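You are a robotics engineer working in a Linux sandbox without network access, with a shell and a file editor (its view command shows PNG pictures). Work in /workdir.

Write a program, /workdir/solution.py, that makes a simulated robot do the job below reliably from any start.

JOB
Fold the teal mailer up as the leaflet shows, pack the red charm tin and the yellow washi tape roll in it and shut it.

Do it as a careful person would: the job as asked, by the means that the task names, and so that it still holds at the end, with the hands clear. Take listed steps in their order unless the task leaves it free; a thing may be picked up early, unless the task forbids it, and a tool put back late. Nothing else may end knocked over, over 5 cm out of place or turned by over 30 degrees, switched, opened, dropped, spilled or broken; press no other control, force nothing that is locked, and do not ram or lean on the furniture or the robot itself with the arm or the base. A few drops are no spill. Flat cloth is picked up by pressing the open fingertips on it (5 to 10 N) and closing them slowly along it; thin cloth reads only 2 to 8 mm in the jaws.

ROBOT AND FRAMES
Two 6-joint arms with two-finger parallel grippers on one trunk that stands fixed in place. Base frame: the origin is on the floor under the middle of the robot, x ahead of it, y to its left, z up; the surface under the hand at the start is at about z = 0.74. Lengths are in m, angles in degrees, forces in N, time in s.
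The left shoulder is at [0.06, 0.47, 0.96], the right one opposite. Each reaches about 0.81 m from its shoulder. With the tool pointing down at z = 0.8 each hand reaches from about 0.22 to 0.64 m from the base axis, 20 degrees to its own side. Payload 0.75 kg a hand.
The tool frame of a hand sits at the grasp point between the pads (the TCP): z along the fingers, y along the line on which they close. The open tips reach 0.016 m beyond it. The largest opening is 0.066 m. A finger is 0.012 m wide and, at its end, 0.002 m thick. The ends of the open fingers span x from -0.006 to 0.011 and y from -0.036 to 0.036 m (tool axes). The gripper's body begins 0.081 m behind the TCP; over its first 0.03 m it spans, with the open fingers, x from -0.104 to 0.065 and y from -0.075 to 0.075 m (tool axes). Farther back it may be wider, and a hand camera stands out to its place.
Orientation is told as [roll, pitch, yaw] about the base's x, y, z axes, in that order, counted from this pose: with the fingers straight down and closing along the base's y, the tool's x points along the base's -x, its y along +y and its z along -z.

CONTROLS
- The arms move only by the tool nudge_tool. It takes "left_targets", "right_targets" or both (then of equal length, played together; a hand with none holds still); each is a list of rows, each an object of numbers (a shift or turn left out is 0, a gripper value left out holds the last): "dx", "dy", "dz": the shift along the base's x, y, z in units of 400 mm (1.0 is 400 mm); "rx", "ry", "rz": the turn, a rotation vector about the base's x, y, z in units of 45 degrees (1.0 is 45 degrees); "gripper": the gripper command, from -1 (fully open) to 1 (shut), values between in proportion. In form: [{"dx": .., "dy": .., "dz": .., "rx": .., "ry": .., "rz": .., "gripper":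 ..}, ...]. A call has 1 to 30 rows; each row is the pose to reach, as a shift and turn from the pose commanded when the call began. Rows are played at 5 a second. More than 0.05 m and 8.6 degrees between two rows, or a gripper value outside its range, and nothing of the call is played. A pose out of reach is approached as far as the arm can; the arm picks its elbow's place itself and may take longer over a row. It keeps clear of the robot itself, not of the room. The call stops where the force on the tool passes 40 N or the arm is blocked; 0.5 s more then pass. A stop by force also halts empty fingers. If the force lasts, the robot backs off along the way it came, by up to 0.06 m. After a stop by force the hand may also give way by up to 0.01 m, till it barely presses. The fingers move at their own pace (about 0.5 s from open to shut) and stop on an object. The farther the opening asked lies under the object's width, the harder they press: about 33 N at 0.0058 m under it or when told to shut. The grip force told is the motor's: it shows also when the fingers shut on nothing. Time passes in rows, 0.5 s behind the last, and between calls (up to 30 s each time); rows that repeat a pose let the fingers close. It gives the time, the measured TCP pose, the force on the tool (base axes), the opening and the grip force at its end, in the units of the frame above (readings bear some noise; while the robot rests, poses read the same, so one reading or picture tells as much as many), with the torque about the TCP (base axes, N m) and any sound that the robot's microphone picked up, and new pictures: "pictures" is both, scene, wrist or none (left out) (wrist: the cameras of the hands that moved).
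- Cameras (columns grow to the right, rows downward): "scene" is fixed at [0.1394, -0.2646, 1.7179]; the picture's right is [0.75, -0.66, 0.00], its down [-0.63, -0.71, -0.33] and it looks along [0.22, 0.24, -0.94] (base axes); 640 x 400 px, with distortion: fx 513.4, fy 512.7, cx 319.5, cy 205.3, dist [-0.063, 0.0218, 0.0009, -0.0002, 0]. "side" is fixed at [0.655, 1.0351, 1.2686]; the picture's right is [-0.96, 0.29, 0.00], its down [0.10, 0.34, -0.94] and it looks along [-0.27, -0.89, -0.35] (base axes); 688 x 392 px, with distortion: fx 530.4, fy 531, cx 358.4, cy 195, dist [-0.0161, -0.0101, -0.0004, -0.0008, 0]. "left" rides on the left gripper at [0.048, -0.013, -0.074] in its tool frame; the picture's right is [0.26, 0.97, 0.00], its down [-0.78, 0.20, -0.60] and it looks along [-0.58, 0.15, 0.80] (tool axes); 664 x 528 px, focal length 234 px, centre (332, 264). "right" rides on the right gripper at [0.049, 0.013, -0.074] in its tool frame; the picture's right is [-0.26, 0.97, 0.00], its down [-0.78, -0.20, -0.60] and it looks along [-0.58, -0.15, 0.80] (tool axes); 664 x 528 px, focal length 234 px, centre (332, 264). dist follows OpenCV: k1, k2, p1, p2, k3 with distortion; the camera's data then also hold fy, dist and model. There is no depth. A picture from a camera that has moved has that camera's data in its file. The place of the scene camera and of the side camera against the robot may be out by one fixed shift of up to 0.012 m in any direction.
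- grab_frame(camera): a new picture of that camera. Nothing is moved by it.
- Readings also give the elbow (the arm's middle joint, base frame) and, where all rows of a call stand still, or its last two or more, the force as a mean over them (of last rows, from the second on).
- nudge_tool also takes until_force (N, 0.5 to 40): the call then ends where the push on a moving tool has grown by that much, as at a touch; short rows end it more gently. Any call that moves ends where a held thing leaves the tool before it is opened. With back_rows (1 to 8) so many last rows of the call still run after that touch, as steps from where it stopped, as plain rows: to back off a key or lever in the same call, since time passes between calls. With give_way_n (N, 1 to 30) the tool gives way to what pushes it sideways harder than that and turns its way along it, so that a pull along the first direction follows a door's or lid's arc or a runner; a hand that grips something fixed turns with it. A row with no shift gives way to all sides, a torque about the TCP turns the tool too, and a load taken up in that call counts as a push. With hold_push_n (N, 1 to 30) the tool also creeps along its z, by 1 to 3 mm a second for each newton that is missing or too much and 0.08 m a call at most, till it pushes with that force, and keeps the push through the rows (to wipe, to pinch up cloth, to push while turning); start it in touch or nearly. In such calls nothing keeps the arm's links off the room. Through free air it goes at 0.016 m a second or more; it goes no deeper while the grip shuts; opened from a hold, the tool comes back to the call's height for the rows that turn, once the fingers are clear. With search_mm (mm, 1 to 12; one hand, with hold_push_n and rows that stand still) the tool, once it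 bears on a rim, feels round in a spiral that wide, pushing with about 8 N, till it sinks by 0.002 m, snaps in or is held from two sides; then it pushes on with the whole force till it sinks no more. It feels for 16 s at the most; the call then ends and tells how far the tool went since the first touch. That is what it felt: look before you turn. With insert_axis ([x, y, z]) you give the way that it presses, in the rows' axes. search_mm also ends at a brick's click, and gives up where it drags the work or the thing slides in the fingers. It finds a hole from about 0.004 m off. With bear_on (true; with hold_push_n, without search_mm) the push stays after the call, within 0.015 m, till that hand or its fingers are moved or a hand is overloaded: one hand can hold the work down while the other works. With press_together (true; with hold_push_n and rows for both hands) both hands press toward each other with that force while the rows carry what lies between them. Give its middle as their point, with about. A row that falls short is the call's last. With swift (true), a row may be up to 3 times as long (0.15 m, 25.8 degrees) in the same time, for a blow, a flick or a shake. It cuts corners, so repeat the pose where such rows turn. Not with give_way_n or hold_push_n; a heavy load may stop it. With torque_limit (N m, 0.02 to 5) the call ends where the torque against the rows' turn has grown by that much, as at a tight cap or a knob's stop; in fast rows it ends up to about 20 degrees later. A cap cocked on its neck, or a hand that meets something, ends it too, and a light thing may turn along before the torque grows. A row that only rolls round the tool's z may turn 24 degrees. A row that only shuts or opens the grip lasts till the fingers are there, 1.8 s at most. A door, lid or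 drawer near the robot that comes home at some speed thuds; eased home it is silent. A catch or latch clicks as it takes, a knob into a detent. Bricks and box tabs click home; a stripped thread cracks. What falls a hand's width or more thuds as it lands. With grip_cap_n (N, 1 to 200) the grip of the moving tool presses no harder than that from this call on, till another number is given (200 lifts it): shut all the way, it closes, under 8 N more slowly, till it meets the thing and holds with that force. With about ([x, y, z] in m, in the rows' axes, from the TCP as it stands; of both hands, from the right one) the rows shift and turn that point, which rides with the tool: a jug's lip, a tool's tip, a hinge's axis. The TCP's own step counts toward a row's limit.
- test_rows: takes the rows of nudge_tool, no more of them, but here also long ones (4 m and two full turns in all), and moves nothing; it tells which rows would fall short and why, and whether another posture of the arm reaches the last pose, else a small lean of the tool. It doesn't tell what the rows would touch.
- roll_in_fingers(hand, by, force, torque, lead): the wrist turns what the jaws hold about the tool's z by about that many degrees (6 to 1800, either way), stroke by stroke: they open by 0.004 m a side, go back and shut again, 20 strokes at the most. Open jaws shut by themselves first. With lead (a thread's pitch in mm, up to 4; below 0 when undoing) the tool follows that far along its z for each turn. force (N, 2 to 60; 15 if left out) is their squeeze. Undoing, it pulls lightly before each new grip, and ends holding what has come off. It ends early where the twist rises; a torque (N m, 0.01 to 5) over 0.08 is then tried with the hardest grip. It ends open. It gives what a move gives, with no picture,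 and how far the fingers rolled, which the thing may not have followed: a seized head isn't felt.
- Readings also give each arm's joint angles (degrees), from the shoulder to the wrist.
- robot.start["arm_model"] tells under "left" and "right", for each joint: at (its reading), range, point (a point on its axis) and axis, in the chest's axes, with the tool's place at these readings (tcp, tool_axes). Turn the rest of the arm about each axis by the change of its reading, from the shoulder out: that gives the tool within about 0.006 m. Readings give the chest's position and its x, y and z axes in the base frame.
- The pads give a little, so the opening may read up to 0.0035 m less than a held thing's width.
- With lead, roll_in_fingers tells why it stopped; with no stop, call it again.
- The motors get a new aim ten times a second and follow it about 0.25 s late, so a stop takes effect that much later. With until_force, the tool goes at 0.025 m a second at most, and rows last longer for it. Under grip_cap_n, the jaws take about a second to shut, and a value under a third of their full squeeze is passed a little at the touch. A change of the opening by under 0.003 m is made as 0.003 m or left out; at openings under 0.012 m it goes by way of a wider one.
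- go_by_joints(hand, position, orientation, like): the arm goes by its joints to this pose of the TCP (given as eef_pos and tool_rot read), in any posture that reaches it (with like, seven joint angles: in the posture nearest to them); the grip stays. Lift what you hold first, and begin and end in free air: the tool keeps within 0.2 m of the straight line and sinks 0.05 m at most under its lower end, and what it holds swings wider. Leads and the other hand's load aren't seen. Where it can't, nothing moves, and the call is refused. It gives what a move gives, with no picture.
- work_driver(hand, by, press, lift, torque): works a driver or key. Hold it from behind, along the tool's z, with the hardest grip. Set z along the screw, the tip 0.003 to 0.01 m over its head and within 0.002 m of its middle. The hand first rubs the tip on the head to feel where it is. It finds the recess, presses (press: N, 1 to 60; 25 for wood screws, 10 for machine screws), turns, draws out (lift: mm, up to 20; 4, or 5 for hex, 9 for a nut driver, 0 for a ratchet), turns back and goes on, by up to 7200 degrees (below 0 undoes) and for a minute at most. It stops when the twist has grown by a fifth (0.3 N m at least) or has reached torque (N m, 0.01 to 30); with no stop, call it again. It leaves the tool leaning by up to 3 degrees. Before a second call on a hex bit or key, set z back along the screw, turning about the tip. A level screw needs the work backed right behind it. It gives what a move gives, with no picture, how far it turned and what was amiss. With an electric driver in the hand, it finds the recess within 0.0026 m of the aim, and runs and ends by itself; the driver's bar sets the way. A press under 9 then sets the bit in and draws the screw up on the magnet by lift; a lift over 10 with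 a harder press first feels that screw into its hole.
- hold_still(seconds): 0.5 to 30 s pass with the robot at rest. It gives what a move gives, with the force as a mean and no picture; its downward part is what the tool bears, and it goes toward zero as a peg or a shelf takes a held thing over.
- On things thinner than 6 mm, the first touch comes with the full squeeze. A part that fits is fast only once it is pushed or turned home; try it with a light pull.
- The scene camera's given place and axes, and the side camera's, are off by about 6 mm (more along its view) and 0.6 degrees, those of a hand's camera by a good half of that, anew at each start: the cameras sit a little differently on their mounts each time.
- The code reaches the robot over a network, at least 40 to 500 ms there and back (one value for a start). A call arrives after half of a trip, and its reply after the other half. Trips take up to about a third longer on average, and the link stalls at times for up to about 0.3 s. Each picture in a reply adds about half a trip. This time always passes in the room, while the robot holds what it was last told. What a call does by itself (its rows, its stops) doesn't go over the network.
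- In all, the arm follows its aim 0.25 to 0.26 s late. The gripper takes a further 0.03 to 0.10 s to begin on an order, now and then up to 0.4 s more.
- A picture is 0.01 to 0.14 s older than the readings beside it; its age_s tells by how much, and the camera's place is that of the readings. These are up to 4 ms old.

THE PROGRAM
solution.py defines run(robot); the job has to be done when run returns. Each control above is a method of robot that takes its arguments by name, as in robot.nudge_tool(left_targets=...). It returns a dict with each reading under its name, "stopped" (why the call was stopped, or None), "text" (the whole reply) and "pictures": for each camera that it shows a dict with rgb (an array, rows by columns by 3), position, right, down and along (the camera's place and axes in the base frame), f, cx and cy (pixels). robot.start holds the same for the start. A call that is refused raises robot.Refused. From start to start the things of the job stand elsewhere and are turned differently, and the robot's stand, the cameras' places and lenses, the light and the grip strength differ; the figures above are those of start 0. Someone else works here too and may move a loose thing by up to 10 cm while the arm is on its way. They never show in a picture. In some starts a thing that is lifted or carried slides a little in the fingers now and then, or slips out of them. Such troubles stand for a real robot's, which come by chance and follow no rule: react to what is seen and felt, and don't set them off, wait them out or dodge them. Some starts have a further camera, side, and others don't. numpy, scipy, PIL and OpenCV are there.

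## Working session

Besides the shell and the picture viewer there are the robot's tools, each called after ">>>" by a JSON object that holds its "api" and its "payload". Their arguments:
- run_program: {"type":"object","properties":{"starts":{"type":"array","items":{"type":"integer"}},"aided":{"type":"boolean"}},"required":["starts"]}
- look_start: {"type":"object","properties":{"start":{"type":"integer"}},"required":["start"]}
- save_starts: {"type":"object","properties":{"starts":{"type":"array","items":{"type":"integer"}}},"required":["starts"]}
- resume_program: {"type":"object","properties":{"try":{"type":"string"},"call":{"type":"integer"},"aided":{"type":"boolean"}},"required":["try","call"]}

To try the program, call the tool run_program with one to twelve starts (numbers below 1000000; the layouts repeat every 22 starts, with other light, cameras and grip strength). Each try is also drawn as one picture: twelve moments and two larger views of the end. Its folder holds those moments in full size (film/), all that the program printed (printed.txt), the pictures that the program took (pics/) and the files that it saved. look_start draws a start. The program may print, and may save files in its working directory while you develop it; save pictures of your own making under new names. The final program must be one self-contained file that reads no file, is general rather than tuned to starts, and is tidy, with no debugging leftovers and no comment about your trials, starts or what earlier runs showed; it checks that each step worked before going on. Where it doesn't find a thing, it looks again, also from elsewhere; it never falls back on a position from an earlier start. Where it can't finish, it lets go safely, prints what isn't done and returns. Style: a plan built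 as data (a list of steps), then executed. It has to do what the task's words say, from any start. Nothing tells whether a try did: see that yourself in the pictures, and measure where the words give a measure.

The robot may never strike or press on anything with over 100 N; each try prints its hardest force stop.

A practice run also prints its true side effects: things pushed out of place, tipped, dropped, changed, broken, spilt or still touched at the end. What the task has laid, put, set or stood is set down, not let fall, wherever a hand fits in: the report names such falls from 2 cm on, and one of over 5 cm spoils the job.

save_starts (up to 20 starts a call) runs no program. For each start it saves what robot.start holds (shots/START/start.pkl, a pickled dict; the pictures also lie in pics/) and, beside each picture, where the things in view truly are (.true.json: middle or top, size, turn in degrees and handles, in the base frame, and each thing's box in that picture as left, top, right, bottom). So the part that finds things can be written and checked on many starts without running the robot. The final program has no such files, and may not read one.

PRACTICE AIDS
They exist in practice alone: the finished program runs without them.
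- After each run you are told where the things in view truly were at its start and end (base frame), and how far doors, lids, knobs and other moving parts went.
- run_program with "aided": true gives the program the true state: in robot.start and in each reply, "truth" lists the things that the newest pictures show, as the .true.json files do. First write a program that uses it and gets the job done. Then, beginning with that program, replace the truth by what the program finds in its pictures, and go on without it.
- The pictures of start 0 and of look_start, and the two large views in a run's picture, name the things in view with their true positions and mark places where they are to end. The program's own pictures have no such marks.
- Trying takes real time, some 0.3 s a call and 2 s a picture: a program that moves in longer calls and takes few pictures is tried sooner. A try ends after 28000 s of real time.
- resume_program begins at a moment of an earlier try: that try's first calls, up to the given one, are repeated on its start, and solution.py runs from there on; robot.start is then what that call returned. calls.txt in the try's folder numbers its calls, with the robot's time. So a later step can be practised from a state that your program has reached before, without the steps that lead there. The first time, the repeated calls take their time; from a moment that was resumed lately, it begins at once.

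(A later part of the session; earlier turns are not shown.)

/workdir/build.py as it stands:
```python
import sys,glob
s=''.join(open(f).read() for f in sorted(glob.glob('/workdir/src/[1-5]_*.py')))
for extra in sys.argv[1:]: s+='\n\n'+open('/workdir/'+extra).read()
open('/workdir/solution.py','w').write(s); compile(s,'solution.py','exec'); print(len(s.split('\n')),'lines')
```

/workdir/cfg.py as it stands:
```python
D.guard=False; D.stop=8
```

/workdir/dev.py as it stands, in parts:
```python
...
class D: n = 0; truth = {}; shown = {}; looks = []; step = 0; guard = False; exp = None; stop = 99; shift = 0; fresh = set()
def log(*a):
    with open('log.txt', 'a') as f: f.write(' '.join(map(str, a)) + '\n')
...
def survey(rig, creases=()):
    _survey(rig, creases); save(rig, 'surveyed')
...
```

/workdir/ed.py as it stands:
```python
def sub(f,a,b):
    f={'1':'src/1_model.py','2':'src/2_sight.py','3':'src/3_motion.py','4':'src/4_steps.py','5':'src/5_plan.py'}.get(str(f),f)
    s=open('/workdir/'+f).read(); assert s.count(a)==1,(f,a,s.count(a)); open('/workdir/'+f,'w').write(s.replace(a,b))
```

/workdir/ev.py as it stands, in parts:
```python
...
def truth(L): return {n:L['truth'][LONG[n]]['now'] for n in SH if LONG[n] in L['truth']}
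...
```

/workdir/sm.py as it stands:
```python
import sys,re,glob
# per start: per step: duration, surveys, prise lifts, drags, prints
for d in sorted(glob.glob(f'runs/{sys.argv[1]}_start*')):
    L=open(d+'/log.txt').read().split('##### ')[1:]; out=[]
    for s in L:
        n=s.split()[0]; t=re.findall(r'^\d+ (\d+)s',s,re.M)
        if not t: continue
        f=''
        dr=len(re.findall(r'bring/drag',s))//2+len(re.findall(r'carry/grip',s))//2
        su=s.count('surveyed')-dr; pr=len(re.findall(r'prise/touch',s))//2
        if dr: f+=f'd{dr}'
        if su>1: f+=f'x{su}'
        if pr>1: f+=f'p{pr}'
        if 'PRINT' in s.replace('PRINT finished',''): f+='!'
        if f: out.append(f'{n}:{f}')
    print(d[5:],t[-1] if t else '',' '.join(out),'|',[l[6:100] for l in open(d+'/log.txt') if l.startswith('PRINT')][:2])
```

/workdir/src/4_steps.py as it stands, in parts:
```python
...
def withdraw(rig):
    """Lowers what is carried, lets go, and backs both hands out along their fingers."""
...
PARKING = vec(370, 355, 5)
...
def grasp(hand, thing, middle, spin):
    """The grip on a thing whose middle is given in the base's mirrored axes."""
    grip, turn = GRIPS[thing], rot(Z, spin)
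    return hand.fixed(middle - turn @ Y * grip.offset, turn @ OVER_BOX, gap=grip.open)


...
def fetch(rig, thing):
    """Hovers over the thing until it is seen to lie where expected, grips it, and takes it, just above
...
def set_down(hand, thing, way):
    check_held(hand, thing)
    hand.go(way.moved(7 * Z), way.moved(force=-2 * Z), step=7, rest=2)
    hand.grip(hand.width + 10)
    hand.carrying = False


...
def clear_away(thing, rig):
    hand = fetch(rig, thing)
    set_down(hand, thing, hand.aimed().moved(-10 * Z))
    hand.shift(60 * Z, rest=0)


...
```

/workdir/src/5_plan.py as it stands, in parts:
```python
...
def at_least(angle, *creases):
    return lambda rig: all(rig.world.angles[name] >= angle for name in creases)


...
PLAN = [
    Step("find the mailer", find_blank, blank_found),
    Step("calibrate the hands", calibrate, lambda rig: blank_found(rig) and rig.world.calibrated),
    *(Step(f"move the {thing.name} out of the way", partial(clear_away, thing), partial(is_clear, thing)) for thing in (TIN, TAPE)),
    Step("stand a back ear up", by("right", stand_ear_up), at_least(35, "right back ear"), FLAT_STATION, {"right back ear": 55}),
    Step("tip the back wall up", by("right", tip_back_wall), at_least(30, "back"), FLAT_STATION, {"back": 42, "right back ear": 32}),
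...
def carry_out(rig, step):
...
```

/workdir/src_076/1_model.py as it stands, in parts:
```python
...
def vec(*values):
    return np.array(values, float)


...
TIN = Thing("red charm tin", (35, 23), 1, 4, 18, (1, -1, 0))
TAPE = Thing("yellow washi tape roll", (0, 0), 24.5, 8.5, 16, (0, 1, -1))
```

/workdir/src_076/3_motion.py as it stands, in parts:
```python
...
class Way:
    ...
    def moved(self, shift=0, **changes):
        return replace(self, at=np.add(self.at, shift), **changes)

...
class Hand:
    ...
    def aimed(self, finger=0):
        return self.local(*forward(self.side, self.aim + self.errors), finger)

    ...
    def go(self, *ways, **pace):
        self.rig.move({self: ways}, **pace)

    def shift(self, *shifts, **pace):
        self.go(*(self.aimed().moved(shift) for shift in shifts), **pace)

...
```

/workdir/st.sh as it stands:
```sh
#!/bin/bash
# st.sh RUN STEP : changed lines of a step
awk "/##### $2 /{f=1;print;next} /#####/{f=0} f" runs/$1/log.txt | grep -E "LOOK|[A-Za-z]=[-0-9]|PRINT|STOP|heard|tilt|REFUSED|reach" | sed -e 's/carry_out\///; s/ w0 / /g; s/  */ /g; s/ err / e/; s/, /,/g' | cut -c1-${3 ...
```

>>> {"api": "run_program", "payload": {"starts": [22,23,13,20], "aided": true}}

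```text
start 22: the program ran to its end; ended at 294 s after 173 calls; force stops 0; side effects: none; picture: runs/077_start22/film.png
truly, at the start (base frame, m): teal mailer middle [0.265, -0.062, 0.741], turned -82.0 degrees; red charm tin middle [0.362, -0.361, 0.749], turned -57.0 degrees; teal mailer inside top [0.269, -0.061, 0.743], turned -82.0 degrees; yellow washi tape roll middle [0.327, 0.247, 0.748], turned -96.0 degrees; teal mailer left back ear middle [0.332, 0.059, 0.741], turned to 0.0 degrees (shut 90.0, open 0.0); teal mailer left lid wing middle [0.42, 0.061, 0.741], turned to 0.0 degrees (shut 90.0, open 0.0); teal mailer left outer wall middle [0.247, 0.055, 0.741], turned to -0.0 degrees (shut 90.0, open 0.0); teal mailer left wall top middle [0.243, 0.087, 0.741], turned to 0.0 degrees (shut 90.0, open 0.0); teal mailer left inner wall middle [0.238, 0.119, 0.741], turned to 0.0 degrees (shut 90.0, open 0.0); teal mailer back wall middle [0.35, -0.049, 0.741], turned to -0.0 degrees (shut 90.0, open 0.0); teal mailer lid middle [0.433, -0.037, 0.741], turned to -0.0 degrees (shut 90.0, open 0.0); teal mailer right inner wall middle [0.292, -0.243, 0.741], turned to 0.0 degrees (shut 90.0, open 0.0); teal mailer left front ear middle [0.165, 0.034, 0.741], turned to -0.0 degrees (shut 90.0, open 0.0); teal mailer tuck flap middle [0.513, -0.025, 0.741], turned to -0.0 degrees (shut 90.0, open 0.0); teal mailer right wall top middle [0.287, -0.211, 0.741], turned to 0.0 degrees (shut 90.0, open 0.0); teal mailer right back ear middle [0.365, -0.158, 0.741], turned to 0.0 degrees (shut 90.0, open 0.0)
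truly, at the end (base frame, m): teal mailer middle [0.421, -0.005, 0.741], turned -91.0 degrees; red charm tin middle [0.362, -0.361, 0.749], turned -57.0 degrees; teal mailer inside top [0.425, -0.005, 0.743], turned -91.0 degrees; yellow washi tape roll middle [0.373, 0.348, 0.748], turned 88.0 degrees; teal mailer right inner wall middle [0.419, -0.189, 0.743], turned to 1.0 degrees (shut 90.0, open 0.0); teal mailer left inner wall middle [0.423, 0.178, 0.742], turned to 0.6 degrees (shut 90.0, open 0.0); teal mailer right wall top middle [0.42, -0.156, 0.742], turned to 0.9 degrees (shut 90.0, open 0.0); teal mailer right lid wing middle [0.492, -0.105, 0.855], turned to 0.1 degrees (shut 90.0, open 0.0); teal mailer left lid wing middle [0.494, 0.092, 0.855], turned to 0.1 degrees (shut 90.0, open 0.0); teal mailer left wall top middle [0.423, 0.145, 0.742], turned to -0.5 degrees (shut 90.0, open 0.0); teal mailer right front ear middle [0.354, -0.113, 0.77], turned to -21.1 degrees (shut 90.0, open 0.0); teal mailer left front ear middle [0.357, 0.104, 0.77], turned to -21.1 degrees (shut 90.0, open 0.0); teal mailer right outer wall middle [0.42, -0.123, 0.742], turned to 0.0 degrees (shut 90.0, open 0.0); teal mailer right back ear middle [0.477, -0.116, 0.77], turned to 6.6 degrees (shut 90.0, open 0.0); teal mailer left outer wall middle [0.423, 0.113, 0.742], turned to 0.1 degrees (shut 90.0, open 0.0); teal mailer left back ear middle [0.483, 0.104, 0.769], turned to -0.9 degrees (shut 90.0, open 0.0)
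truly, parts that move: teal mailer left back ear turns from 90 (shut) to 0 (open) degrees: 0 at the start, -14.5 to 0 on the way, -0.9 at the end; teal mailer left lid wing turns from 90 (shut) to 0 (open) degrees: 0 at the start, 0 to 0.1 on the way, 0.1 at the end; teal mailer left outer wall turns from 90 (shut) to 0 (open) degrees: -0 at the start, -0.1 to 0.2 on the way, 0.1 at the end; teal mailer left wall top turns from 90 (shut) to 0 (open) degrees: 0 at the start, -0.6 to 0 on the way, -0.5 at the end; teal mailer left inner wall turns from 90 (shut) to 0 (open) degrees: 0 at the start, 0 to 0.7 on the way, 0.6 at the end; teal mailer back wall turns from 90 (shut) to 0 (open) degrees: -0 at the start, -0 to 143.1 on the way, 82.7 at the end; teal mailer lid turns from 90 (shut) to 0 (open) degrees: -0 at the start, -1.1 to -0 on the way, -0.3 at the end; teal mailer right inner wall turns from 90 (shut) to 0 (open) degrees: 0 at the start, 0 to 1.3 on the way, 1 at the end
finished

start 23: the program ran to its end; ended at 315 s after 179 calls; force stops 0; side effects: none; picture: runs/077_start23/film.png
truly, at the start (base frame, m): teal mailer middle [0.331, -0.11, 0.741], turned -109.0 degrees; red charm tin middle [0.384, -0.396, 0.749], turned -102.0 degrees; teal mailer inside top [0.334, -0.112, 0.743], turned -109.0 degrees; yellow washi tape roll middle [0.359, 0.201, 0.748], turned -106.0 degrees; teal mailer right back ear middle [0.375, -0.242, 0.741], turned to 0.0 degrees (shut 90.0, open 0.0); teal mailer right wall top middle [0.282, -0.253, 0.741], turned to 0.0 degrees (shut 90.0, open 0.0); teal mailer right inner wall middle [0.271, -0.283, 0.741], turned to 0.0 degrees (shut 90.0, open 0.0); teal mailer right outer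 wall middle [0.292, -0.222, 0.741], turned to -0.0 degrees (shut 90.0, open 0.0); teal mailer left front ear middle [0.286, 0.021, 0.741], turned to -0.0 degrees (shut 90.0, open 0.0); teal mailer right lid wing middle [0.461, -0.259, 0.741], turned to 0.0 degrees (shut 90.0, open 0.0); teal mailer left outer wall middle [0.369, 0.001, 0.741], turned to -0.0 degrees (shut 90.0, open 0.0); teal mailer left wall top middle [0.38, 0.032, 0.741], turned to 0.0 degrees (shut 90.0, open 0.0); teal mailer front wall middle [0.25, -0.082, 0.741], turned to 0.0 degrees (shut 90.0, open 0.0); teal mailer left inner wall middle [0.39, 0.063, 0.741], turned to 0.0 degrees (shut 90.0, open 0.0); teal mailer back wall middle [0.412, -0.138, 0.741], turned to -0.0 degrees (shut 90.0, open 0.0); teal mailer right front ear middle [0.215, -0.187, 0.741], turned to -0.0 degrees (shut 90.0, open 0.0)
truly, at the end (base frame, m): teal mailer middle [0.411, 0.001, 0.741], turned -88.0 degrees; red charm tin middle [0.384, -0.396, 0.749], turned -102.0 degrees; teal mailer inside top [0.415, 0.001, 0.743], turned -88.0 degrees; yellow washi tape roll middle [0.367, 0.353, 0.748], turned -100.0 degrees; teal mailer right inner wall middle [0.418, -0.182, 0.743], turned to 1.1 degrees (shut 90.0, open 0.0); teal mailer left inner wall middle [0.403, 0.184, 0.742], turned to 0.5 degrees (shut 90.0, open 0.0); teal mailer left lid wing middle [0.475, 0.102, 0.856], turned to 0.0 degrees (shut 90.0, open 0.0); teal mailer right wall top middle [0.417, -0.15, 0.742], turned to 1.0 degrees (shut 90.0, open 0.0); teal mailer left wall top middle [0.404, 0.151, 0.742], turned to -0.5 degrees (shut 90.0, open 0.0); teal mailer right front ear middle [0.352, -0.111, 0.769], turned to -14.0 degrees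 (shut 90.0, open 0.0); teal mailer right lid wing middle [0.483, -0.095, 0.856], turned to 0.1 degrees (shut 90.0, open 0.0); teal mailer left front ear middle [0.343, 0.107, 0.769], turned to -14.0 degrees (shut 90.0, open 0.0); teal mailer left outer wall middle [0.406, 0.119, 0.742], turned to 0.1 degrees (shut 90.0, open 0.0); teal mailer right outer wall middle [0.416, -0.117, 0.742], turned to 0.0 degrees (shut 90.0, open 0.0); teal mailer left back ear middle [0.469, 0.113, 0.769], turned to -8.5 degrees (shut 90.0, open 0.0); teal mailer right back ear middle [0.472, -0.107, 0.77], turned to 6.1 degrees (shut 90.0, open 0.0)
truly, parts that move: teal mailer right back ear turns from 90 (shut) to 0 (open) degrees: 0 at the start, -23.4 to 107 on the way, 6.1 at the end; teal mailer right wall top turns from 90 (shut) to 0 (open) degrees: 0 at the start, -0.5 to 2 on the way, 1 at the end; teal mailer right inner wall turns from 90 (shut) to 0 (open) degrees: 0 at the start, 0 to 1.6 on the way, 1.1 at the end; teal mailer right outer wall turns from 90 (shut) to 0 (open) degrees: -0 at the start, -0 to 2 on the way, 0 at the end; teal mailer left front ear turns from 90 (shut) to 0 (open) degrees: -0 at the start, -29.6 to 0.4 on the way, -14 at the end; teal mailer right lid wing turns from 90 (shut) to 0 (open) degrees: 0 at the start, 0 to 0.1 on the way, 0.1 at the end; teal mailer left outer wall turns from 90 (shut) to 0 (open) degrees: -0 at the start, -0.1 to 0.4 on the way, 0.1 at the end; teal mailer left wall top turns from 90 (shut) to 0 (open) degrees: 0 at the start, -0.5 to 0 on the way, -0.5 at the end
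finished

start 13: the program ran to its end; ended at 310 s after 178 calls; force stops 0; side effects: none; picture: runs/077_start13/film.png
truly, at the start (base frame, m): teal mailer middle [0.254, -0.015, 0.741], turned -82.0 degrees; red charm tin middle [0.33, -0.334, 0.749], turned -64.0 degrees; teal mailer inside top [0.258, -0.015, 0.743], turned -82.0 degrees; yellow washi tape roll middle [0.33, 0.298, 0.748], turned -88.0 degrees; teal mailer left back ear middle [0.322, 0.106, 0.741], turned to 0.0 degrees (shut 90.0, open 0.0); teal mailer left lid wing middle [0.409, 0.107, 0.741], turned to 0.0 degrees (shut 90.0, open 0.0); teal mailer left wall top middle [0.232, 0.134, 0.741], turned to 0.0 degrees (shut 90.0, open 0.0); teal mailer left outer wall middle [0.237, 0.102, 0.741], turned to -0.0 degrees (shut 90.0, open 0.0); teal mailer left inner wall middle [0.228, 0.166, 0.741], turned to 0.0 degrees (shut 90.0, open 0.0); teal mailer right wall top middle [0.276, -0.164, 0.741], turned to 0.0 degrees (shut 90.0, open 0.0); teal mailer right outer wall middle [0.271, -0.132, 0.741], turned to -0.0 degrees (shut 90.0, open 0.0); teal mailer right inner wall middle [0.28, -0.196, 0.741], turned to 0.0 degrees (shut 90.0, open 0.0); teal mailer right back ear middle [0.354, -0.112, 0.741], turned to 0.0 degrees (shut 90.0, open 0.0); teal mailer back wall middle [0.339, -0.003, 0.741], turned to -0.0 degrees (shut 90.0, open 0.0); teal mailer right front ear middle [0.186, -0.136, 0.741], turned to -0.0 degrees (shut 90.0, open 0.0); teal mailer lid middle [0.423, 0.009, 0.741], turned to -0.0 degrees (shut 90.0, open 0.0)
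truly, at the end (base frame, m): teal mailer middle [0.406, -0.005, 0.741], turned -85.0 degrees; red charm tin middle [0.33, -0.334, 0.749], turned -64.0 degrees; teal mailer inside top [0.41, -0.005, 0.743], turned -85.0 degrees; yellow washi tape roll middle [0.368, 0.356, 0.748], turned 105.0 degrees; teal mailer right inner wall middle [0.422, -0.188, 0.743], turned to 1.0 degrees (shut 90.0, open 0.0); teal mailer left inner wall middle [0.39, 0.177, 0.742], turned to 0.5 degrees (shut 90.0, open 0.0); teal mailer left lid wing middle [0.467, 0.099, 0.855], turned to 0.1 degrees (shut 90.0, open 0.0); teal mailer right front ear middle [0.35, -0.119, 0.77], turned to -21.1 degrees (shut 90.0, open 0.0); teal mailer right wall top middle [0.42, -0.155, 0.742], turned to 0.8 degrees (shut 90.0, open 0.0); teal mailer left wall top middle [0.393, 0.145, 0.742], turned to -0.6 degrees (shut 90.0, open 0.0); teal mailer right lid wing middle [0.485, -0.097, 0.856], turned to 0.1 degrees (shut 90.0, open 0.0); teal mailer right outer wall middle [0.417, -0.123, 0.742], turned to 0.0 degrees (shut 90.0, open 0.0); teal mailer left back ear middle [0.46, 0.11, 0.769], turned to -8.3 degrees (shut 90.0, open 0.0); teal mailer right back ear middle [0.473, -0.109, 0.77], turned to 6.5 degrees (shut 90.0, open 0.0); teal mailer left front ear middle [0.331, 0.097, 0.77], turned to -21.1 degrees (shut 90.0, open 0.0); teal mailer left outer wall middle [0.396, 0.112, 0.742], turned to 0.1 degrees (shut 90.0, open 0.0)
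truly, parts that move: teal mailer left back ear turns from 90 (shut) to 0 (open) degrees: 0 at the start, -20.7 to 0 on the way, -8.3 at the end; teal mailer left lid wing turns from 90 (shut) to 0 (open) degrees: 0 at the start, 0 to 0.2 on the way, 0.1 at the end; teal mailer left wall top turns from 90 (shut) to 0 (open) degrees: 0 at the start, -0.6 to 0 on the way, -0.6 at the end; teal mailer left outer wall turns from 90 (shut) to 0 (open) degrees: -0 at the start, -0.1 to 0.2 on the way, 0.1 at the end; teal mailer left inner wall turns from 90 (shut) to 0 (open) degrees: 0 at the start, 0 to 0.7 on the way, 0.5 at the end; teal mailer right wall top turns from 90 (shut) to 0 (open) degrees: 0 at the start, -0.6 to 1.8 on the way, 0.8 at the end; teal mailer right outer wall turns from 90 (shut) to 0 (open) degrees: -0 at the start, -0.1 to 1.9 on the way, 0 at the end; teal mailer right inner wall turns from 90 (shut) to 0 (open) degrees: 0 at the start, 0 to 1.4 on the way, 1 at the end
finished

start 20: the program ran to its end; ended at 348 s after 183 calls; force stops 0; side effects: none; picture: runs/077_start20/film.png
truly, at the start (base frame, m): teal mailer middle [0.298, -0.004, 0.741], turned -97.0 degrees; red charm tin middle [0.331, -0.314, 0.749], turned -78.0 degrees; teal mailer inside top [0.302, -0.004, 0.743], turned -97.0 degrees; yellow washi tape roll middle [0.397, 0.328, 0.748], turned -63.0 degrees; teal mailer left outer wall middle [0.312, 0.113, 0.741], turned to -0.0 degrees (shut 90.0, open 0.0); teal mailer left front ear middle [0.227, 0.116, 0.741], turned to -0.0 degrees (shut 90.0, open 0.0); teal mailer left wall top middle [0.317, 0.146, 0.741], turned to 0.0 degrees (shut 90.0, open 0.0); teal mailer right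 wall top middle [0.279, -0.153, 0.741], turned to 0.0 degrees (shut 90.0, open 0.0); teal mailer right inner wall middle [0.275, -0.185, 0.741], turned to 0.0 degrees (shut 90.0, open 0.0); teal mailer right outer wall middle [0.283, -0.121, 0.741], turned to -0.0 degrees (shut 90.0, open 0.0); teal mailer front wall middle [0.213, 0.007, 0.741], turned to 0.0 degrees (shut 90.0, open 0.0); teal mailer right back ear middle [0.368, -0.123, 0.741], turned to 0.0 degrees (shut 90.0, open 0.0); teal mailer left inner wall middle [0.321, 0.178, 0.741], turned to 0.0 degrees (shut 90.0, open 0.0); teal mailer left back ear middle [0.395, 0.095, 0.741], turned to 0.0 degrees (shut 90.0, open 0.0); teal mailer back wall middle [0.383, -0.014, 0.741], turned to -0.0 degrees (shut 90.0, open 0.0); teal mailer right front ear middle [0.2, -0.102, 0.741], turned to -0.0 degrees (shut 90.0, open 0.0)
truly, at the end (base frame, m): teal mailer middle [0.403, -0.002, 0.741], turned -84.0 degrees; red charm tin middle [0.366, -0.355, 0.749], turned 176.0 degrees; teal mailer inside top [0.407, -0.002, 0.743], turned -84.0 degrees; yellow washi tape roll middle [0.397, 0.328, 0.748], turned -63.0 degrees; teal mailer left inner wall middle [0.385, 0.18, 0.742], turned to 0.4 degrees (shut 90.0, open 0.0); teal mailer left lid wing middle [0.462, 0.103, 0.856], turned to 0.0 degrees (shut 90.0, open 0.0); teal mailer right inner wall middle [0.422, -0.185, 0.743], turned to 1.0 degrees (shut 90.0, open 0.0); teal mailer left wall top middle [0.388, 0.148, 0.742], turned to -0.4 degrees (shut 90.0, open 0.0); teal mailer right front ear middle [0.349, -0.117, 0.77], turned to -21.8 degrees (shut 90.0, open 0.0); teal mailer right wall top middle [0.419, -0.153, 0.742], turned to 0.9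 degrees (shut 90.0, open 0.0); teal mailer right lid wing middle [0.482, -0.094, 0.856], turned to 0.1 degrees (shut 90.0, open 0.0); teal mailer left back ear middle [0.455, 0.113, 0.769], turned to -8.0 degrees (shut 90.0, open 0.0); teal mailer left front ear middle [0.327, 0.098, 0.77], turned to -21.8 degrees (shut 90.0, open 0.0); teal mailer left outer wall middle [0.392, 0.115, 0.742], turned to 0.1 degrees (shut 90.0, open 0.0); teal mailer right outer wall middle [0.415, -0.12, 0.742], turned to 0.0 degrees (shut 90.0, open 0.0); teal mailer right back ear middle [0.471, -0.106, 0.77], turned to 6.7 degrees (shut 90.0, open 0.0)
truly, parts that move: teal mailer left outer wall turns from 90 (shut) to 0 (open) degrees: -0 at the start, -0.1 to 0.1 on the way, 0.1 at the end; teal mailer left front ear turns from 90 (shut) to 0 (open) degrees: -0 at the start, -43.5 to 0.3 on the way, -21.8 at the end; teal mailer left wall top turns from 90 (shut) to 0 (open) degrees: 0 at the start, -0.6 to 0 on the way, -0.4 at the end; teal mailer right wall top turns from 90 (shut) to 0 (open) degrees: 0 at the start, -0.6 to 1.8 on the way, 0.9 at the end; teal mailer right inner wall turns from 90 (shut) to 0 (open) degrees: 0 at the start, 0 to 1.5 on the way, 1 at the end; teal mailer right outer wall turns from 90 (shut) to 0 (open) degrees: -0 at the start, -0.1 to 1.9 on the way, 0 at the end; teal mailer front wall turns from 90 (shut) to 0 (open) degrees: 0 at the start, 0 to 150.6 on the way, 89.5 at the end; teal mailer right back ear turns from 90 (shut) to 0 (open) degrees: 0 at the start, -22.3 to 106.1 on the way, 6.7 at the end
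finished
```

```bash
cd /workdir && python3 sm.py 077; for k in 4 5 6; do ./st.sh 077_start23 $k 120; done; for s in 22 13 20; do for k in 4 5 6; do ./st.sh 077_start$s $k 120 | grep -E "tip_back_wall |raise_back_wall |LOOK slr|stand_ear_up " | cut -d' ' -f2- ; done; echo; done | head -80; grep -E "SPOT|fetch" runs/077_start22/log.txt | cut -c1-120 | head -30
```

```text
077_start13 310 4:d1 6:d1 | ['finished\n']
077_start20 346 4:d1 6:d1 | ['finished\n']
077_start22 294 4:d1 6:d1 | ['finished\n']
077_start23 315 4:d1 5:d1 6:d1 | ['finished\n']
62 LOOK slr 310,-7,0 e[0.6,2.2,-0.4] ag [0.79,0.85,0.79] 0.8s 
68 LOOK r 312,-8,-1 e[1.7,3.2,-0.6] ag [0.89] 0.5s eRB=-0(0)
73 106s stand_ear_up/prise l:e(1,-1,0) 18N r:e(1,-1,1) w66 8N | -2,-5,1 | eRB=13 
74 108s stand_ear_up/prise l:e(1,-1,0) 17N r:e(1,-1,2) w66 8N | -2,-5,1 | eRB=26 
75 109s stand_ear_up/prise l:e(1,-1,0) 18N r:e(1,-1,2) w66 5N | -2,-5,1 | eRB=38 
76 111s stand_ear_up/prise l:e(1,-1,0) 18N r:e(0,-1,0) w66 10N | -2,-5,1 | eRB=14 
77 LOOK r 313,-9,0 e[2.7,3.7,-0.3] ag [0.87] 0.6s eRB=13(14)
81 120s stand_ear_up l:e(1,-2,0) 17N r:e(-1,-2,1) w66 7N | -3,-4,0 | eRB=107 
83 126s stand_ear_up l:e(1,-2,0) 20N r:e(0,0,1) w66 9N | -3,-4,0 | eRB=59 
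91 LOOK slr 311,-10,0 e[1.1,2.9,-0.1] ag [0.81,0.91,0.77] 1.9s eRB=58(59)
94 144s drag/touch l:e(-1,-1,0) 3N r:e(0,0,2) 3N | -5,12,2 | eRB=45 
105 LOOK slr 296,21,3 e[1.1,2.0,0.4] ag [0.81,0.9,0.74] 0.9s eRB=57(46)
107 LOOK r 297,21,4 e[1.8,1.9,0.6] ag [0.85] 0.2s eRB=57(46)
109 168s take_flap/grip r:e(-1,-1,0) w2 2N | -3,0,-1 | eRB=52 
110 172s tip_back_wall r:e(0,0,1) w2 4N | -2,-1,0 | B=80 eRB=10 
112 178s tip_back_wall r:e(0,0,1) w2 7N | -2,-1,-1 | B=45 eRB=25 
113 180s tip_back_wall/grip r:e(0,0,1) w30 7N | -2,-1,0 | B=38 eRB=27 
119 LOOK slr 296,22,4 e[1.1,1.8,-0.4] ag [0.78,0.88,0.76] 2.4s B=38 eRB=27(27)
127 205s stand_off/jump left | -2,1,0 | B=34 
133 LOOK slr 410,3,0 e[0.3,2.1,-0.2] ag [0.76,0.89,0.81] 0.8s 
137 LOOK r 411,3,0 e[1.0,1.7,-0.2] ag [0.89] 0.3s 
139 224s take_flap/grip r:e(0,-1,0) w2 3N | -3,-1,0 | B=37 eRB=24 
140 231s raise_back_wall r:e(3,1,1) w3 8N | -5,-4,2 tilt1 | B=142 eLB=-9 eRB=-20 
141 241s raise_back_wall | -7,-4,3 tilt2 | B=145 eLB=-21 eRB=-23 oR=2 
142 245s raise_back_wall r:e(0,0,0) w2 8N | -3,-1,2 tilt6 | B=93 eRB=9 tR=2 iR=2 
143 246s raise_back_wall/grip r:e(1,-1,1) w30 3N | -3,-1,2 | B=85 eLB=-9 eRB=6 
151 LOOK slr 409,4,2 e[0.6,2.2,-0.3] ag [0.74,0.86,0.78] 2.5s B=84 eLB=-2(-9) eRB=6(6)
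LOOK slr 298,-4,2 e[-1.7,5.2,0.3] ag [0.82,0.83,0.87] 1.0s 
127s stand_ear_up l:e(1,-3,0) 17N r:e(-1,-1,1) w66 8N | 1,-5,0 | eRB=106 
132s stand_ear_up l:e(1,-3,0) 18N r:e(0,0,0) w66 9N | 1,-5,0 | eRB=58 
LOOK slr 301,-8,3 e[-2.2,4.9,0.7] ag [0.81,0.87,0.83] 1.7s eRB=57(58)
154s tip_back_wall r:e(1,0,2) w2 8N | 0,-5,0 | B=77 eRB=9 
160s tip_back_wall r:e(1,-1,1) w2 7N | 3,-4,-1 | B=45 eRB=25 
LOOK slr 302,-7,2 e[-2.5,4.7,0.5] ag [0.76,0.78,0.89] 1.7s B=36 eRB=25(26)
LOOK slr 411,-2,0 e[-2.1,5.5,0.2] ag [0.75,0.83,0.9] 0.8s 
211s raise_back_wall r:e(3,2,1) w4 6N | -1,-7,3 | B=141 eLB=-8 eRB=-18 
222s raise_back_wall | -2,-7,3 tilt1 | B=143 eLB=-14 
225s raise_back_wall r:e(2,0,2) w2 7N | 7,-1,-1 tilt6 | B=93 eRB=7 oR=2 tR=3 
228s raise_back_wall r:e(1,0,1) w30 9N | 7,-1,-1 | eLB=-1 
LOOK slr 416,3,-1 e[-2.5,5.7,0.3] ag [0.81,0.84,0.85] 2.9s B=83 eRB=6(7)

LOOK slr 294,1,1 e[1.5,-0.9,-0.5] ag [0.73,0.85,0.86] 1.2s 
139s stand_ear_up l:e(0,-3,0) 17N r:e(-1,-2,1) w66 8N | -2,0,1 | eRB=107 
144s stand_ear_up l:e(0,-3,0) 17N r:e(0,-1,1) w66 8N | -2,0,1 | eRB=59 
LOOK slr 296,-3,2 e[1.2,-0.9,-0.1] ag [0.77,0.88,0.84] 1.5s eRB=58(59)
167s tip_back_wall r:e(1,0,2) w2 7N | -3,-1,0 | B=79 eRB=10 
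173s tip_back_wall r:e(1,0,1) w2 6N | -2,0,0 | B=45 eRB=24 
LOOK slr 298,-2,2 e[1.8,-0.5,-0.4] ag [0.76,0.78,0.82] 2.5s B=38 eRB=27(27)
LOOK slr 411,1,0 e[0.9,-0.4,0.1] ag [0.73,0.82,0.87] 1.0s 
226s raise_back_wall r:e(4,3,2) w3 7N | -7,-3,2 | B=142 eLB=-9 eRB=-20 
237s raise_back_wall | -9,-4,3 tilt2 | B=145 eLB=-21 eRB=-23 oR=2 
240s raise_back_wall r:e(0,0,0) w2 7N | -8,-3,4 tilt5 | B=92 eLB=-8 eRB=12 tR=2 
LOOK slr 405,-2,4 e[1.4,0.4,0.2] ag [0.79,0.82,0.81] 2.0s B=85 eLB=-2(-8) eRB=6(7)

LOOK slr 299,4,-1 e[3.7,-0.1,-0.5] ag [0.75,0.86,0.81] 0.9s 
162s stand_ear_up l:e(1,-2,0) 17N r:e(-2,-1,1) w66 9N | -4,-1,1 | eRB=106 
168s stand_ear_up l:e(1,-2,0) 18N r:e(1,0,0) w66 9N | -4,-1,1 | eRB=58 
LOOK slr 301,0,0 e[3.7,0.1,-0.2] ag [0.78,0.9,0.8] 2.6s eRB=58(58)
194s tip_back_wall r:e(1,0,1) w2 6N | -5,-1,0 | B=79 eRB=10 
200s tip_back_wall r:e(1,0,1) w2 7N | -5,0,0 | B=45 eRB=24 
LOOK slr 301,0,-1 e[4.5,-0.5,-0.6] ag [0.74,0.86,0.82] 2.5s B=38 eRB=27(27)
LOOK slr 411,0,0 e[3.6,-0.5,-0.9] ag [0.69,0.88,0.83] 0.8s 
257s raise_back_wall r:e(4,2,1) w3 7N | -9,-1,2 | B=142 eLB=-9 eRB=-20 
268s raise_back_wall | -10,-1,3 tilt2 | B=145 eLB=-20 eRB=-22 oR=2 
271s raise_back_wall r:e(0,0,0) w2 9N | -12,-1,5 tilt5 | B=93 eLB=-8 eRB=12 tR=2 
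LOOK slr 405,-1,4 e[3.8,-0.7,-0.6] ag [0.77,0.84,0.78] 3.0s B=85 eLB=-2(-8) eRB=7(7)

31 SPOT red scene 0.47 362,-358 err 0,3
35 SPOT red scene 0.47 362,-358 err 0,3
39 SPOT red right 0.91 362,-356 err 0,5
39 SPOT yel scene 0.67 324,248 err -4,1
39 SPOT yel scene 0.67 324,248 err -4,1
40 50s fetch/jump left | 1,-4,-1  |  
41 SPOT yel left 0.95 322,252 err -5,6
42 53s clear_away/fetch l:e(-1,0,0) w26 4N | 1,-4,-1  |  
43 55s fetch/grip l:e(-1,0,-1) w10 5N | 1,-4,-1  |  
44 61s clear_away/fetch l:e(1,-1,1) w10 8N | 1,-4,-1  |  
56 SPOT yel scene 0.66 370,349 err -3,1
56 SPOT yel left 0.90 368,353 err -5,5
```

```bash
cd /workdir && python3 - <<'E'
import sys; sys.path.insert(0,'/workdir')
from ed import sub
sub(4,'''    if abs(world.angles["back"]) < 8:''','''    if not at_least(8, "back")(rig) and not at_least(8, "right back ear")(rig):''')
sub(4,'''    if not at_least(8, "back")(rig) and not at_least(8, "right back ear")(rig):''','''    if max(world.angles["back"], world.angles["right back ear"]) < 8:''')
E
cat > x2.py <<'E'
def exp(rig):
    for st in PLAN[:2]: carry_out(rig, st)
    for thing, x, y, spin in ((TAPE, 235, 330, 180), (TIN, 262, 290, 100), (TIN, 245, 380, 170), (TIN, 258, 320, 262), (TAPE, 275, 250, 180), (TIN, 300, 260, 130)):
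        try:
            survey(rig); hand = fetch(rig, thing); middle = vec(x, y, 5)
            route = [grasp(hand, thing, PARKING + (middle - PARKING) * t, 5 + (spin - 5) * s) for t, s in ((0, .25), (0, .5), (0, .75), (0, 1), (.5, 1), (1, 1))]
            hand.go(*(w.moved(10 * Z, gap=None) for w in route), step=20, turn=7, rest=0)
            set_down(hand, thing, hand.aimed().moved(-10 * Z)); hand.shift(60 * Z, rest=0)
            survey(rig); t = D.truth[thing.name]; log('RES placed', thing.name[:3], t['centre'], t['yaw'])
            n = D.n; clear_away(thing, rig); survey(rig); t = D.truth[thing.name]; log('RES back', t['centre'], t['yaw'], D.n - n)
        except (Failed, rig.robot.Refused) as e:
            log('RES fail', e); withdraw(rig)
D.exp = exp
E
python3 build.py dev.py cfg.py x2.py; grep -h "eLF=" runs/076_start2[5-8]/log.txt | grep raise_front | grep -o "eLF=[-0-9]*" | tr '\n' ' '
```

```text
1607 lines
eLF=-21 eLF=-35 eLF=-17 eLF=-22 eLF=-43 eLF=-22 eLF=-23 eLF=-38 eLF=-18 eLF=-24 eLF=-31 eLF=-15 
```

>>> {"api": "run_program", "payload": {"starts": [19], "aided": true}}

```text
start 19: the program ran to its end; ended at 397 s after 272 calls; force stops 0; side effects: none; picture: runs/078_start19/film.png
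truly, at the start (base frame, m): teal mailer middle [0.351, 0.036, 0.741], turned -95.0 degrees; red charm tin middle [0.399, -0.3, 0.749], turned -104.0 degrees; teal mailer inside top [0.355, 0.035, 0.743], turned -95.0 degrees; yellow washi tape roll middle [0.412, 0.369, 0.748], turned -105.0 degrees; teal mailer left wall top middle [0.363, 0.186, 0.741], turned to 0.0 degrees (shut 90.0, open 0.0); teal mailer left inner wall middle [0.366, 0.218, 0.741], turned to 0.0 degrees (shut 90.0, open 0.0); teal mailer left outer wall middle [0.361, 0.153, 0.741], turned to -0.0 degrees (shut 90.0, open 0.0); teal mailer left back ear middle [0.444, 0.138, 0.741], turned to 0.0 degrees (shut 90.0, open 0.0); teal mailer left front ear middle [0.275, 0.152, 0.741], turned to -0.0 degrees (shut 90.0, open 0.0); teal mailer left lid wing middle [0.53, 0.12, 0.741], turned to 0.0 degrees (shut 90.0, open 0.0); teal mailer back wall middle [0.437, 0.029, 0.741], turned to -0.0 degrees (shut 90.0, open 0.0); teal mailer front wall middle [0.265, 0.043, 0.741], turned to 0.0 degrees (shut 90.0, open 0.0); teal mailer right wall top middle [0.338, -0.115, 0.741], turned to 0.0 degrees (shut 90.0, open 0.0); teal mailer right inner wall middle [0.336, -0.147, 0.741], turned to 0.0 degrees (shut 90.0, open 0.0); teal mailer right outer wall middle [0.341, -0.082, 0.741], turned to -0.0 degrees (shut 90.0, open 0.0); teal mailer right front ear middle [0.257, -0.067, 0.741], turned to -0.0 degrees (shut 90.0, open 0.0)
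truly, at the end (base frame, m): teal mailer middle [0.351, 0.036, 0.741], turned -95.0 degrees; red charm tin middle [0.366, -0.356, 0.749], turned -5.0 degrees; teal mailer inside top [0.355, 0.035, 0.743], turned -95.0 degrees; yellow washi tape roll middle [0.371, 0.353, 0.748], turned -100.0 degrees; teal mailer left inner wall middle [0.366, 0.218, 0.741], turned to 0.0 degrees (shut 90.0, open 0.0); teal mailer left wall top middle [0.363, 0.186, 0.741], turned to 0.0 degrees (shut 90.0, open 0.0); teal mailer left outer wall middle [0.361, 0.153, 0.741], turned to -0.0 degrees (shut 90.0, open 0.0); teal mailer right inner wall middle [0.336, -0.147, 0.741], turned to 0.0 degrees (shut 90.0, open 0.0); teal mailer left front ear middle [0.275, 0.152, 0.741], turned to -0.0 degrees (shut 90.0, open 0.0); teal mailer right wall top middle [0.338, -0.115, 0.741], turned to 0.0 degrees (shut 90.0, open 0.0); teal mailer left back ear middle [0.444, 0.138, 0.741], turned to 0.0 degrees (shut 90.0, open 0.0); teal mailer right outer wall middle [0.341, -0.082, 0.741], turned to -0.0 degrees (shut 90.0, open 0.0); teal mailer right front ear middle [0.257, -0.067, 0.741], turned to -0.0 degrees (shut 90.0, open 0.0); teal mailer right back ear middle [0.426, -0.081, 0.741], turned to 0.0 degrees (shut 90.0, open 0.0); teal mailer front wall middle [0.265, 0.043, 0.741], turned to 0.0 degrees (shut 90.0, open 0.0); teal mailer back wall middle [0.437, 0.029, 0.741], turned to -0.0 degrees (shut 90.0, open 0.0)
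truly, parts that move: teal mailer left wall top turns from 90 (shut) to 0 (open) degrees: 0 at the start, 0 to 0 on the way, 0 at the end; teal mailer left inner wall turns from 90 (shut) to 0 (open) degrees: 0 at the start, 0 to 0 on the way, 0 at the end; teal mailer left outer wall turns from 90 (shut) to 0 (open) degrees: -0 at the start, -0 to -0 on the way, -0 at the end; teal mailer left back ear turns from 90 (shut) to 0 (open) degrees: 0 at the start, 0 to 0 on the way, 0 at the end; teal mailer left front ear turns from 90 (shut) to 0 (open) degrees: -0 at the start, -0 to -0 on the way, -0 at the end; teal mailer left lid wing turns from 90 (shut) to 0 (open) degrees: 0 at the start, 0 to 0 on the way, 0 at the end; teal mailer back wall turns from 90 (shut) to 0 (open) degrees: -0 at the start, -0 to -0 on the way, -0 at the end; teal mailer front wall turns from 90 (shut) to 0 (open) degrees: 0 at the start, 0 to 0 on the way, 0 at the end
```

```bash
cd /workdir && grep -E "RES|REFUSED|STOP|reach|PRINT" runs/078_start19/log.txt | cut -c1-230
```

```text
RES placed yel [0.237, 0.332, 0.748] 76.0
RES back [0.371, 0.353, 0.748] -100.0 13
RES placed red [0.261, -0.289, 0.749] -101.0
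RES back [0.367, -0.356, 0.749] -5.0 21
RES placed red [0.243, -0.381, 0.749] -171.0
RES back [0.368, -0.356, 0.749] -6.0 13
RES placed red [0.256, -0.319, 0.749] 98.0
RES back [0.368, -0.357, 0.749] -5.0 22
RES placed yel [0.277, 0.252, 0.748] 79.0
RES back [0.371, 0.353, 0.748] -100.0 13
RES placed red [0.299, -0.26, 0.749] -130.0
RES back [0.366, -0.356, 0.749] -5.0 13
```

```bash
cd /workdir; echo "D.guard=False; D.stop=99" > cfg.py; python3 build.py dev.py cfg.py; rm -rf src_078; cp -r src src_078
```

```text
1592 lines
```

>>> {"api": "run_program", "payload": {"starts": [100,101,102,103,104,105,106,107,108,109], "aided": true}}

```text
start 100: the program ran to its end; ended at 974 s after 502 calls; force stops 0; side effects: none; picture: runs/079_start100/film.png
truly, at the start (base frame, m): teal mailer middle [0.35, -0.04, 0.741], turned -82.0 degrees; red charm tin middle [0.463, -0.404, 0.749], turned -70.0 degrees; teal mailer inside top [0.354, -0.04, 0.743], turned -82.0 degrees; yellow washi tape roll middle [0.433, 0.264, 0.748], turned -112.0 degrees; teal mailer right wall top middle [0.371, -0.19, 0.741], turned to 0.0 degrees (shut 90.0, open 0.0); teal mailer right outer wall middle [0.367, -0.157, 0.741], turned to -0.0 degrees (shut 90.0, open 0.0); teal mailer right inner wall middle [0.376, -0.222, 0.741], turned to 0.0 degrees (shut 90.0, open 0.0); teal mailer right front ear middle [0.282, -0.161, 0.741], turned to -0.0 degrees (shut 90.0, open 0.0); teal mailer right back ear middle [0.449, -0.137, 0.741], turned to 0.0 degrees (shut 90.0, open 0.0); teal mailer front wall middle [0.265, -0.052, 0.741], turned to 0.0 degrees (shut 90.0, open 0.0); teal mailer back wall middle [0.435, -0.028, 0.741], turned to -0.0 degrees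 (shut 90.0, open 0.0); teal mailer right lid wing middle [0.533, -0.114, 0.741], turned to 0.0 degrees (shut 90.0, open 0.0); teal mailer left front ear middle [0.251, 0.057, 0.741], turned to -0.0 degrees (shut 90.0, open 0.0); teal mailer lid middle [0.519, -0.016, 0.741], turned to -0.0 degrees (shut 90.0, open 0.0); teal mailer left outer wall middle [0.333, 0.076, 0.741], turned to -0.0 degrees (shut 90.0, open 0.0); teal mailer left wall top middle [0.329, 0.109, 0.741], turned to 0.0 degrees (shut 90.0, open 0.0)
truly, at the end (base frame, m): teal mailer middle [0.35, -0.003, 0.741], turned -88.0 degrees; red charm tin middle [0.352, -0.038, 0.752], turned 2.0 degrees; teal mailer inside top [0.354, -0.003, 0.743], turned -88.0 degrees; yellow washi tape roll middle [0.35, 0.025, 0.751], turned -103.0 degrees; teal mailer right wall top middle [0.353, -0.088, 0.8], turned to 93.0 degrees (shut 90.0, open 0.0); teal mailer left wall top middle [0.346, 0.082, 0.8], turned to 91.4 degrees (shut 90.0, open 0.0); teal mailer right outer wall middle [0.354, -0.091, 0.771], turned to 89.5 degrees (shut 90.0, open 0.0); teal mailer right front ear middle [0.321, -0.089, 0.77], turned to 89.5 degrees (shut 90.0, open 0.0); teal mailer left outer wall middle [0.346, 0.086, 0.771], turned to 89.5 degrees (shut 90.0, open 0.0); teal mailer right inner wall middle [0.353, -0.084, 0.771], turned to 86.3 degrees (shut 90.0, open 0.0); teal mailer right lid wing middle [0.353, -0.079, 0.776], turned to 91.3 degrees (shut 90.0, open 0.0); teal mailer left inner wall middle [0.347, 0.078, 0.771], turned to 87.9 degrees (shut 90.0, open 0.0); teal mailer right back ear middle [0.384, -0.087, 0.769], turned to 89.5 degrees (shut 90.0, open 0.0); teal mailer left front ear middle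 [0.315, 0.081, 0.77], turned to 89.5 degrees (shut 90.0, open 0.0); teal mailer left lid wing middle [0.347, 0.073, 0.777], turned to 91.7 degrees (shut 90.0, open 0.0); teal mailer left back ear middle [0.377, 0.083, 0.769], turned to 89.5 degrees (shut 90.0, open 0.0)
truly, parts that move: teal mailer right wall top turns from 90 (shut) to 0 (open) degrees: 0 at the start, -0.6 to 99.6 on the way, 93 at the end; teal mailer right outer wall turns from 90 (shut) to 0 (open) degrees: -0 at the start, -0.1 to 90.5 on the way, 89.5 at the end; teal mailer right inner wall turns from 90 (shut) to 0 (open) degrees: 0 at the start, 0 to 106.6 on the way, 86.3 at the end; teal mailer right front ear turns from 90 (shut) to 0 (open) degrees: -0 at the start, -27.9 to 160.1 on the way, 89.5 at the end; teal mailer right back ear turns from 90 (shut) to 0 (open) degrees: 0 at the start, -23.1 to 148.3 on the way, 89.5 at the end; teal mailer front wall turns from 90 (shut) to 0 (open) degrees: 0 at the start, 0 to 146.7 on the way, 89.1 at the end; teal mailer back wall turns from 90 (shut) to 0 (open) degrees: -0 at the start, -0 to 145.8 on the way, 91.3 at the end; teal mailer right lid wing turns from 90 (shut) to 0 (open) degrees: 0 at the start, 0 to 155.9 on the way, 91.3 at the end
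finished

start 101: the program ran to its end; ended at 876 s after 512 calls; force stops 0; side effects: none; picture: runs/079_start101/film.png
truly, at the start (base frame, m): teal mailer middle [0.254, -0.015, 0.741], turned -82.0 degrees; red charm tin middle [0.33, -0.334, 0.749], turned -64.0 degrees; teal mailer inside top [0.258, -0.014, 0.743], turned -82.0 degrees; yellow washi tape roll middle [0.33, 0.298, 0.748], turned -88.0 degrees; teal mailer right inner wall middle [0.281, -0.196, 0.741], turned to 0.0 degrees (shut 90.0, open 0.0); teal mailer right back ear middle [0.354, -0.111, 0.741], turned to 0.0 degrees (shut 90.0, open 0.0); teal mailer left back ear middle [0.322, 0.106, 0.741], turned to 0.0 degrees (shut 90.0, open 0.0); teal mailer right wall top middle [0.276, -0.164, 0.741], turned to 0.0 degrees (shut 90.0, open 0.0); teal mailer right outer wall middle [0.271, -0.132, 0.741], turned to -0.0 degrees (shut 90.0, open 0.0); teal mailer left lid wing middle [0.409, 0.107, 0.741], turned to 0.0 degrees (shut 90.0, open 0.0); teal mailer left outer wall middle [0.237, 0.102, 0.741], turned to -0.0 degrees (shut 90.0, open 0.0); teal mailer left wall top middle [0.232, 0.134, 0.741], turned to 0.0 degrees (shut 90.0, open 0.0); teal mailer right lid wing middle [0.438, -0.088, 0.741], turned to 0.0 degrees (shut 90.0, open 0.0); teal mailer left inner wall middle [0.227, 0.166, 0.741], turned to 0.0 degrees (shut 90.0, open 0.0); teal mailer back wall middle [0.339, -0.003, 0.741], turned to -0.0 degrees (shut 90.0, open 0.0); teal mailer lid middle [0.423, 0.01, 0.741], turned to -0.0 degrees (shut 90.0, open 0.0)
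truly, at the end (base frame, m): teal mailer middle [0.348, -0.005, 0.741], turned -87.0 degrees; red charm tin middle [0.356, -0.032, 0.752], turned -177.0 degrees; teal mailer inside top [0.352, -0.005, 0.743], turned -87.0 degrees; yellow washi tape roll middle [0.347, 0.031, 0.751], turned 106.0 degrees; teal mailer right wall top middle [0.351, -0.09, 0.8], turned to 92.9 degrees (shut 90.0, open 0.0); teal mailer left wall top middle [0.344, 0.08, 0.8], turned to 91.3 degrees (shut 90.0, open 0.0); teal mailer right outer wall middle [0.352, -0.093, 0.771], turned to 89.5 degrees (shut 90.0, open 0.0); teal mailer right front ear middle [0.32, -0.091, 0.77], turned to 89.5 degrees (shut 90.0, open 0.0); teal mailer right inner wall middle [0.351, -0.086, 0.771], turned to 86.4 degrees (shut 90.0, open 0.0); teal mailer right lid wing middle [0.352, -0.081, 0.777], turned to 91.9 degrees (shut 90.0, open 0.0); teal mailer left outer wall middle [0.344, 0.083, 0.771], turned to 89.5 degrees (shut 90.0, open 0.0); teal mailer right back ear middle [0.382, -0.089, 0.769], turned to 89.5 degrees (shut 90.0, open 0.0); teal mailer left inner wall middle [0.344, 0.076, 0.771], turned to 88.0 degrees (shut 90.0, open 0.0); teal mailer left back ear middle [0.375, 0.081, 0.769], turned to 89.5 degrees (shut 90.0, open 0.0); teal mailer left lid wing middle [0.345, 0.071, 0.777], turned to 92.0 degrees (shut 90.0, open 0.0); teal mailer lid middle [0.348, -0.005, 0.798], turned to 91.4 degrees (shut 90.0, open 0.0)
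truly, parts that move: teal mailer right inner wall turns from 90 (shut) to 0 (open) degrees: 0 at the start, 0 to 110.3 on the way, 86.4 at the end; teal mailer right back ear turns from 90 (shut) to 0 (open) degrees: 0 at the start, -20.5 to 144 on the way, 89.5 at the end; teal mailer left back ear turns from 90 (shut) to 0 (open) degrees: 0 at the start, -17.9 to 145.4 on the way, 89.5 at the end; teal mailer right wall top turns from 90 (shut) to 0 (open) degrees: 0 at the start, -0.5 to 99.5 on the way, 92.9 at the end; teal mailer right outer wall turns from 90 (shut) to 0 (open) degrees: -0 at the start, -0.1 to 90.5 on the way, 89.5 at the end; teal mailer left lid wing turns from 90 (shut) to 0 (open) degrees: 0 at the start, 0 to 157.4 on the way, 92 at the end; teal mailer left outer wall turns from 90 (shut) to 0 (open) degrees: -0 at the start, -0.1 to 90.7 on the way, 89.5 at the end; teal mailer left wall top turns from 90 (shut) to 0 (open) degrees: 0 at the start, -0.5 to 94.1 on the way, 91.3 at the end
finished

start 102: the program ran to its end; ended at 1052 s after 505 calls; force stops 0; side effects: none; picture: runs/079_start102/film.png
truly, at the start (base frame, m): teal mailer middle [0.339, 0.015, 0.741], turned -92.0 degrees; red charm tin middle [0.441, -0.289, 0.749], turned -128.0 degrees; teal mailer inside top [0.343, 0.015, 0.743], turned -92.0 degrees; yellow washi tape roll middle [0.452, 0.327, 0.748], turned -77.0 degrees; teal mailer right outer wall middle [0.335, -0.103, 0.741], turned to -0.0 degrees (shut 90.0, open 0.0); teal mailer right wall top middle [0.334, -0.136, 0.741], turned to 0.0 degrees (shut 90.0, open 0.0); teal mailer right inner wall middle [0.333, -0.168, 0.741], turned to 0.0 degrees (shut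 90.0, open 0.0); teal mailer right front ear middle [0.25, -0.092, 0.741], turned to -0.0 degrees (shut 90.0, open 0.0); teal mailer right back ear middle [0.42, -0.098, 0.741], turned to 0.0 degrees (shut 90.0, open 0.0); teal mailer left inner wall middle [0.345, 0.198, 0.741], turned to 0.0 degrees (shut 90.0, open 0.0); teal mailer left wall top middle [0.344, 0.165, 0.741], turned to 0.0 degrees (shut 90.0, open 0.0); teal mailer left outer wall middle [0.343, 0.133, 0.741], turned to -0.0 degrees (shut 90.0, open 0.0); teal mailer left back ear middle [0.427, 0.122, 0.741], turned to 0.0 degrees (shut 90.0, open 0.0); teal mailer front wall middle [0.253, 0.018, 0.741], turned to 0.0 degrees (shut 90.0, open 0.0); teal mailer back wall middle [0.425, 0.012, 0.741], turned to -0.0 degrees (shut 90.0, open 0.0); teal mailer left front ear middle [0.258, 0.127, 0.741], turned to -0.0 degrees (shut 90.0, open 0.0)
truly, at the end (base frame, m): teal mailer middle [0.35, -0.005, 0.741], turned -88.0 degrees; red charm tin middle [0.352, -0.037, 0.752], turned 3.0 degrees; teal mailer inside top [0.354, -0.005, 0.743], turned -88.0 degrees; yellow washi tape roll middle [0.347, 0.028, 0.751], turned -75.0 degrees; teal mailer right wall top middle [0.352, -0.09, 0.8], turned to 93.0 degrees (shut 90.0, open 0.0); teal mailer left wall top middle [0.347, 0.08, 0.8], turned to 91.4 degrees (shut 90.0, open 0.0); teal mailer right outer wall middle [0.352, -0.093, 0.771], turned to 89.5 degrees (shut 90.0, open 0.0); teal mailer left outer wall middle [0.347, 0.084, 0.771], turned to 89.5 degrees (shut 90.0, open 0.0); teal mailer right front ear middle [0.32, -0.091, 0.77], turned to 89.5 degrees (shut 90.0, open 0.0); teal mailer right inner wall middle [0.352, -0.086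, 0.771], turned to 86.3 degrees (shut 90.0, open 0.0); teal mailer right lid wing middle [0.353, -0.081, 0.776], turned to 90.8 degrees (shut 90.0, open 0.0); teal mailer right back ear middle [0.383, -0.089, 0.769], turned to 89.5 degrees (shut 90.0, open 0.0); teal mailer left inner wall middle [0.348, 0.077, 0.771], turned to 87.9 degrees (shut 90.0, open 0.0); teal mailer left front ear middle [0.316, 0.079, 0.77], turned to 89.5 degrees (shut 90.0, open 0.0); teal mailer left back ear middle [0.378, 0.081, 0.769], turned to 89.5 degrees (shut 90.0, open 0.0); teal mailer left lid wing middle [0.348, 0.071, 0.777], turned to 94.4 degrees (shut 90.0, open 0.0)
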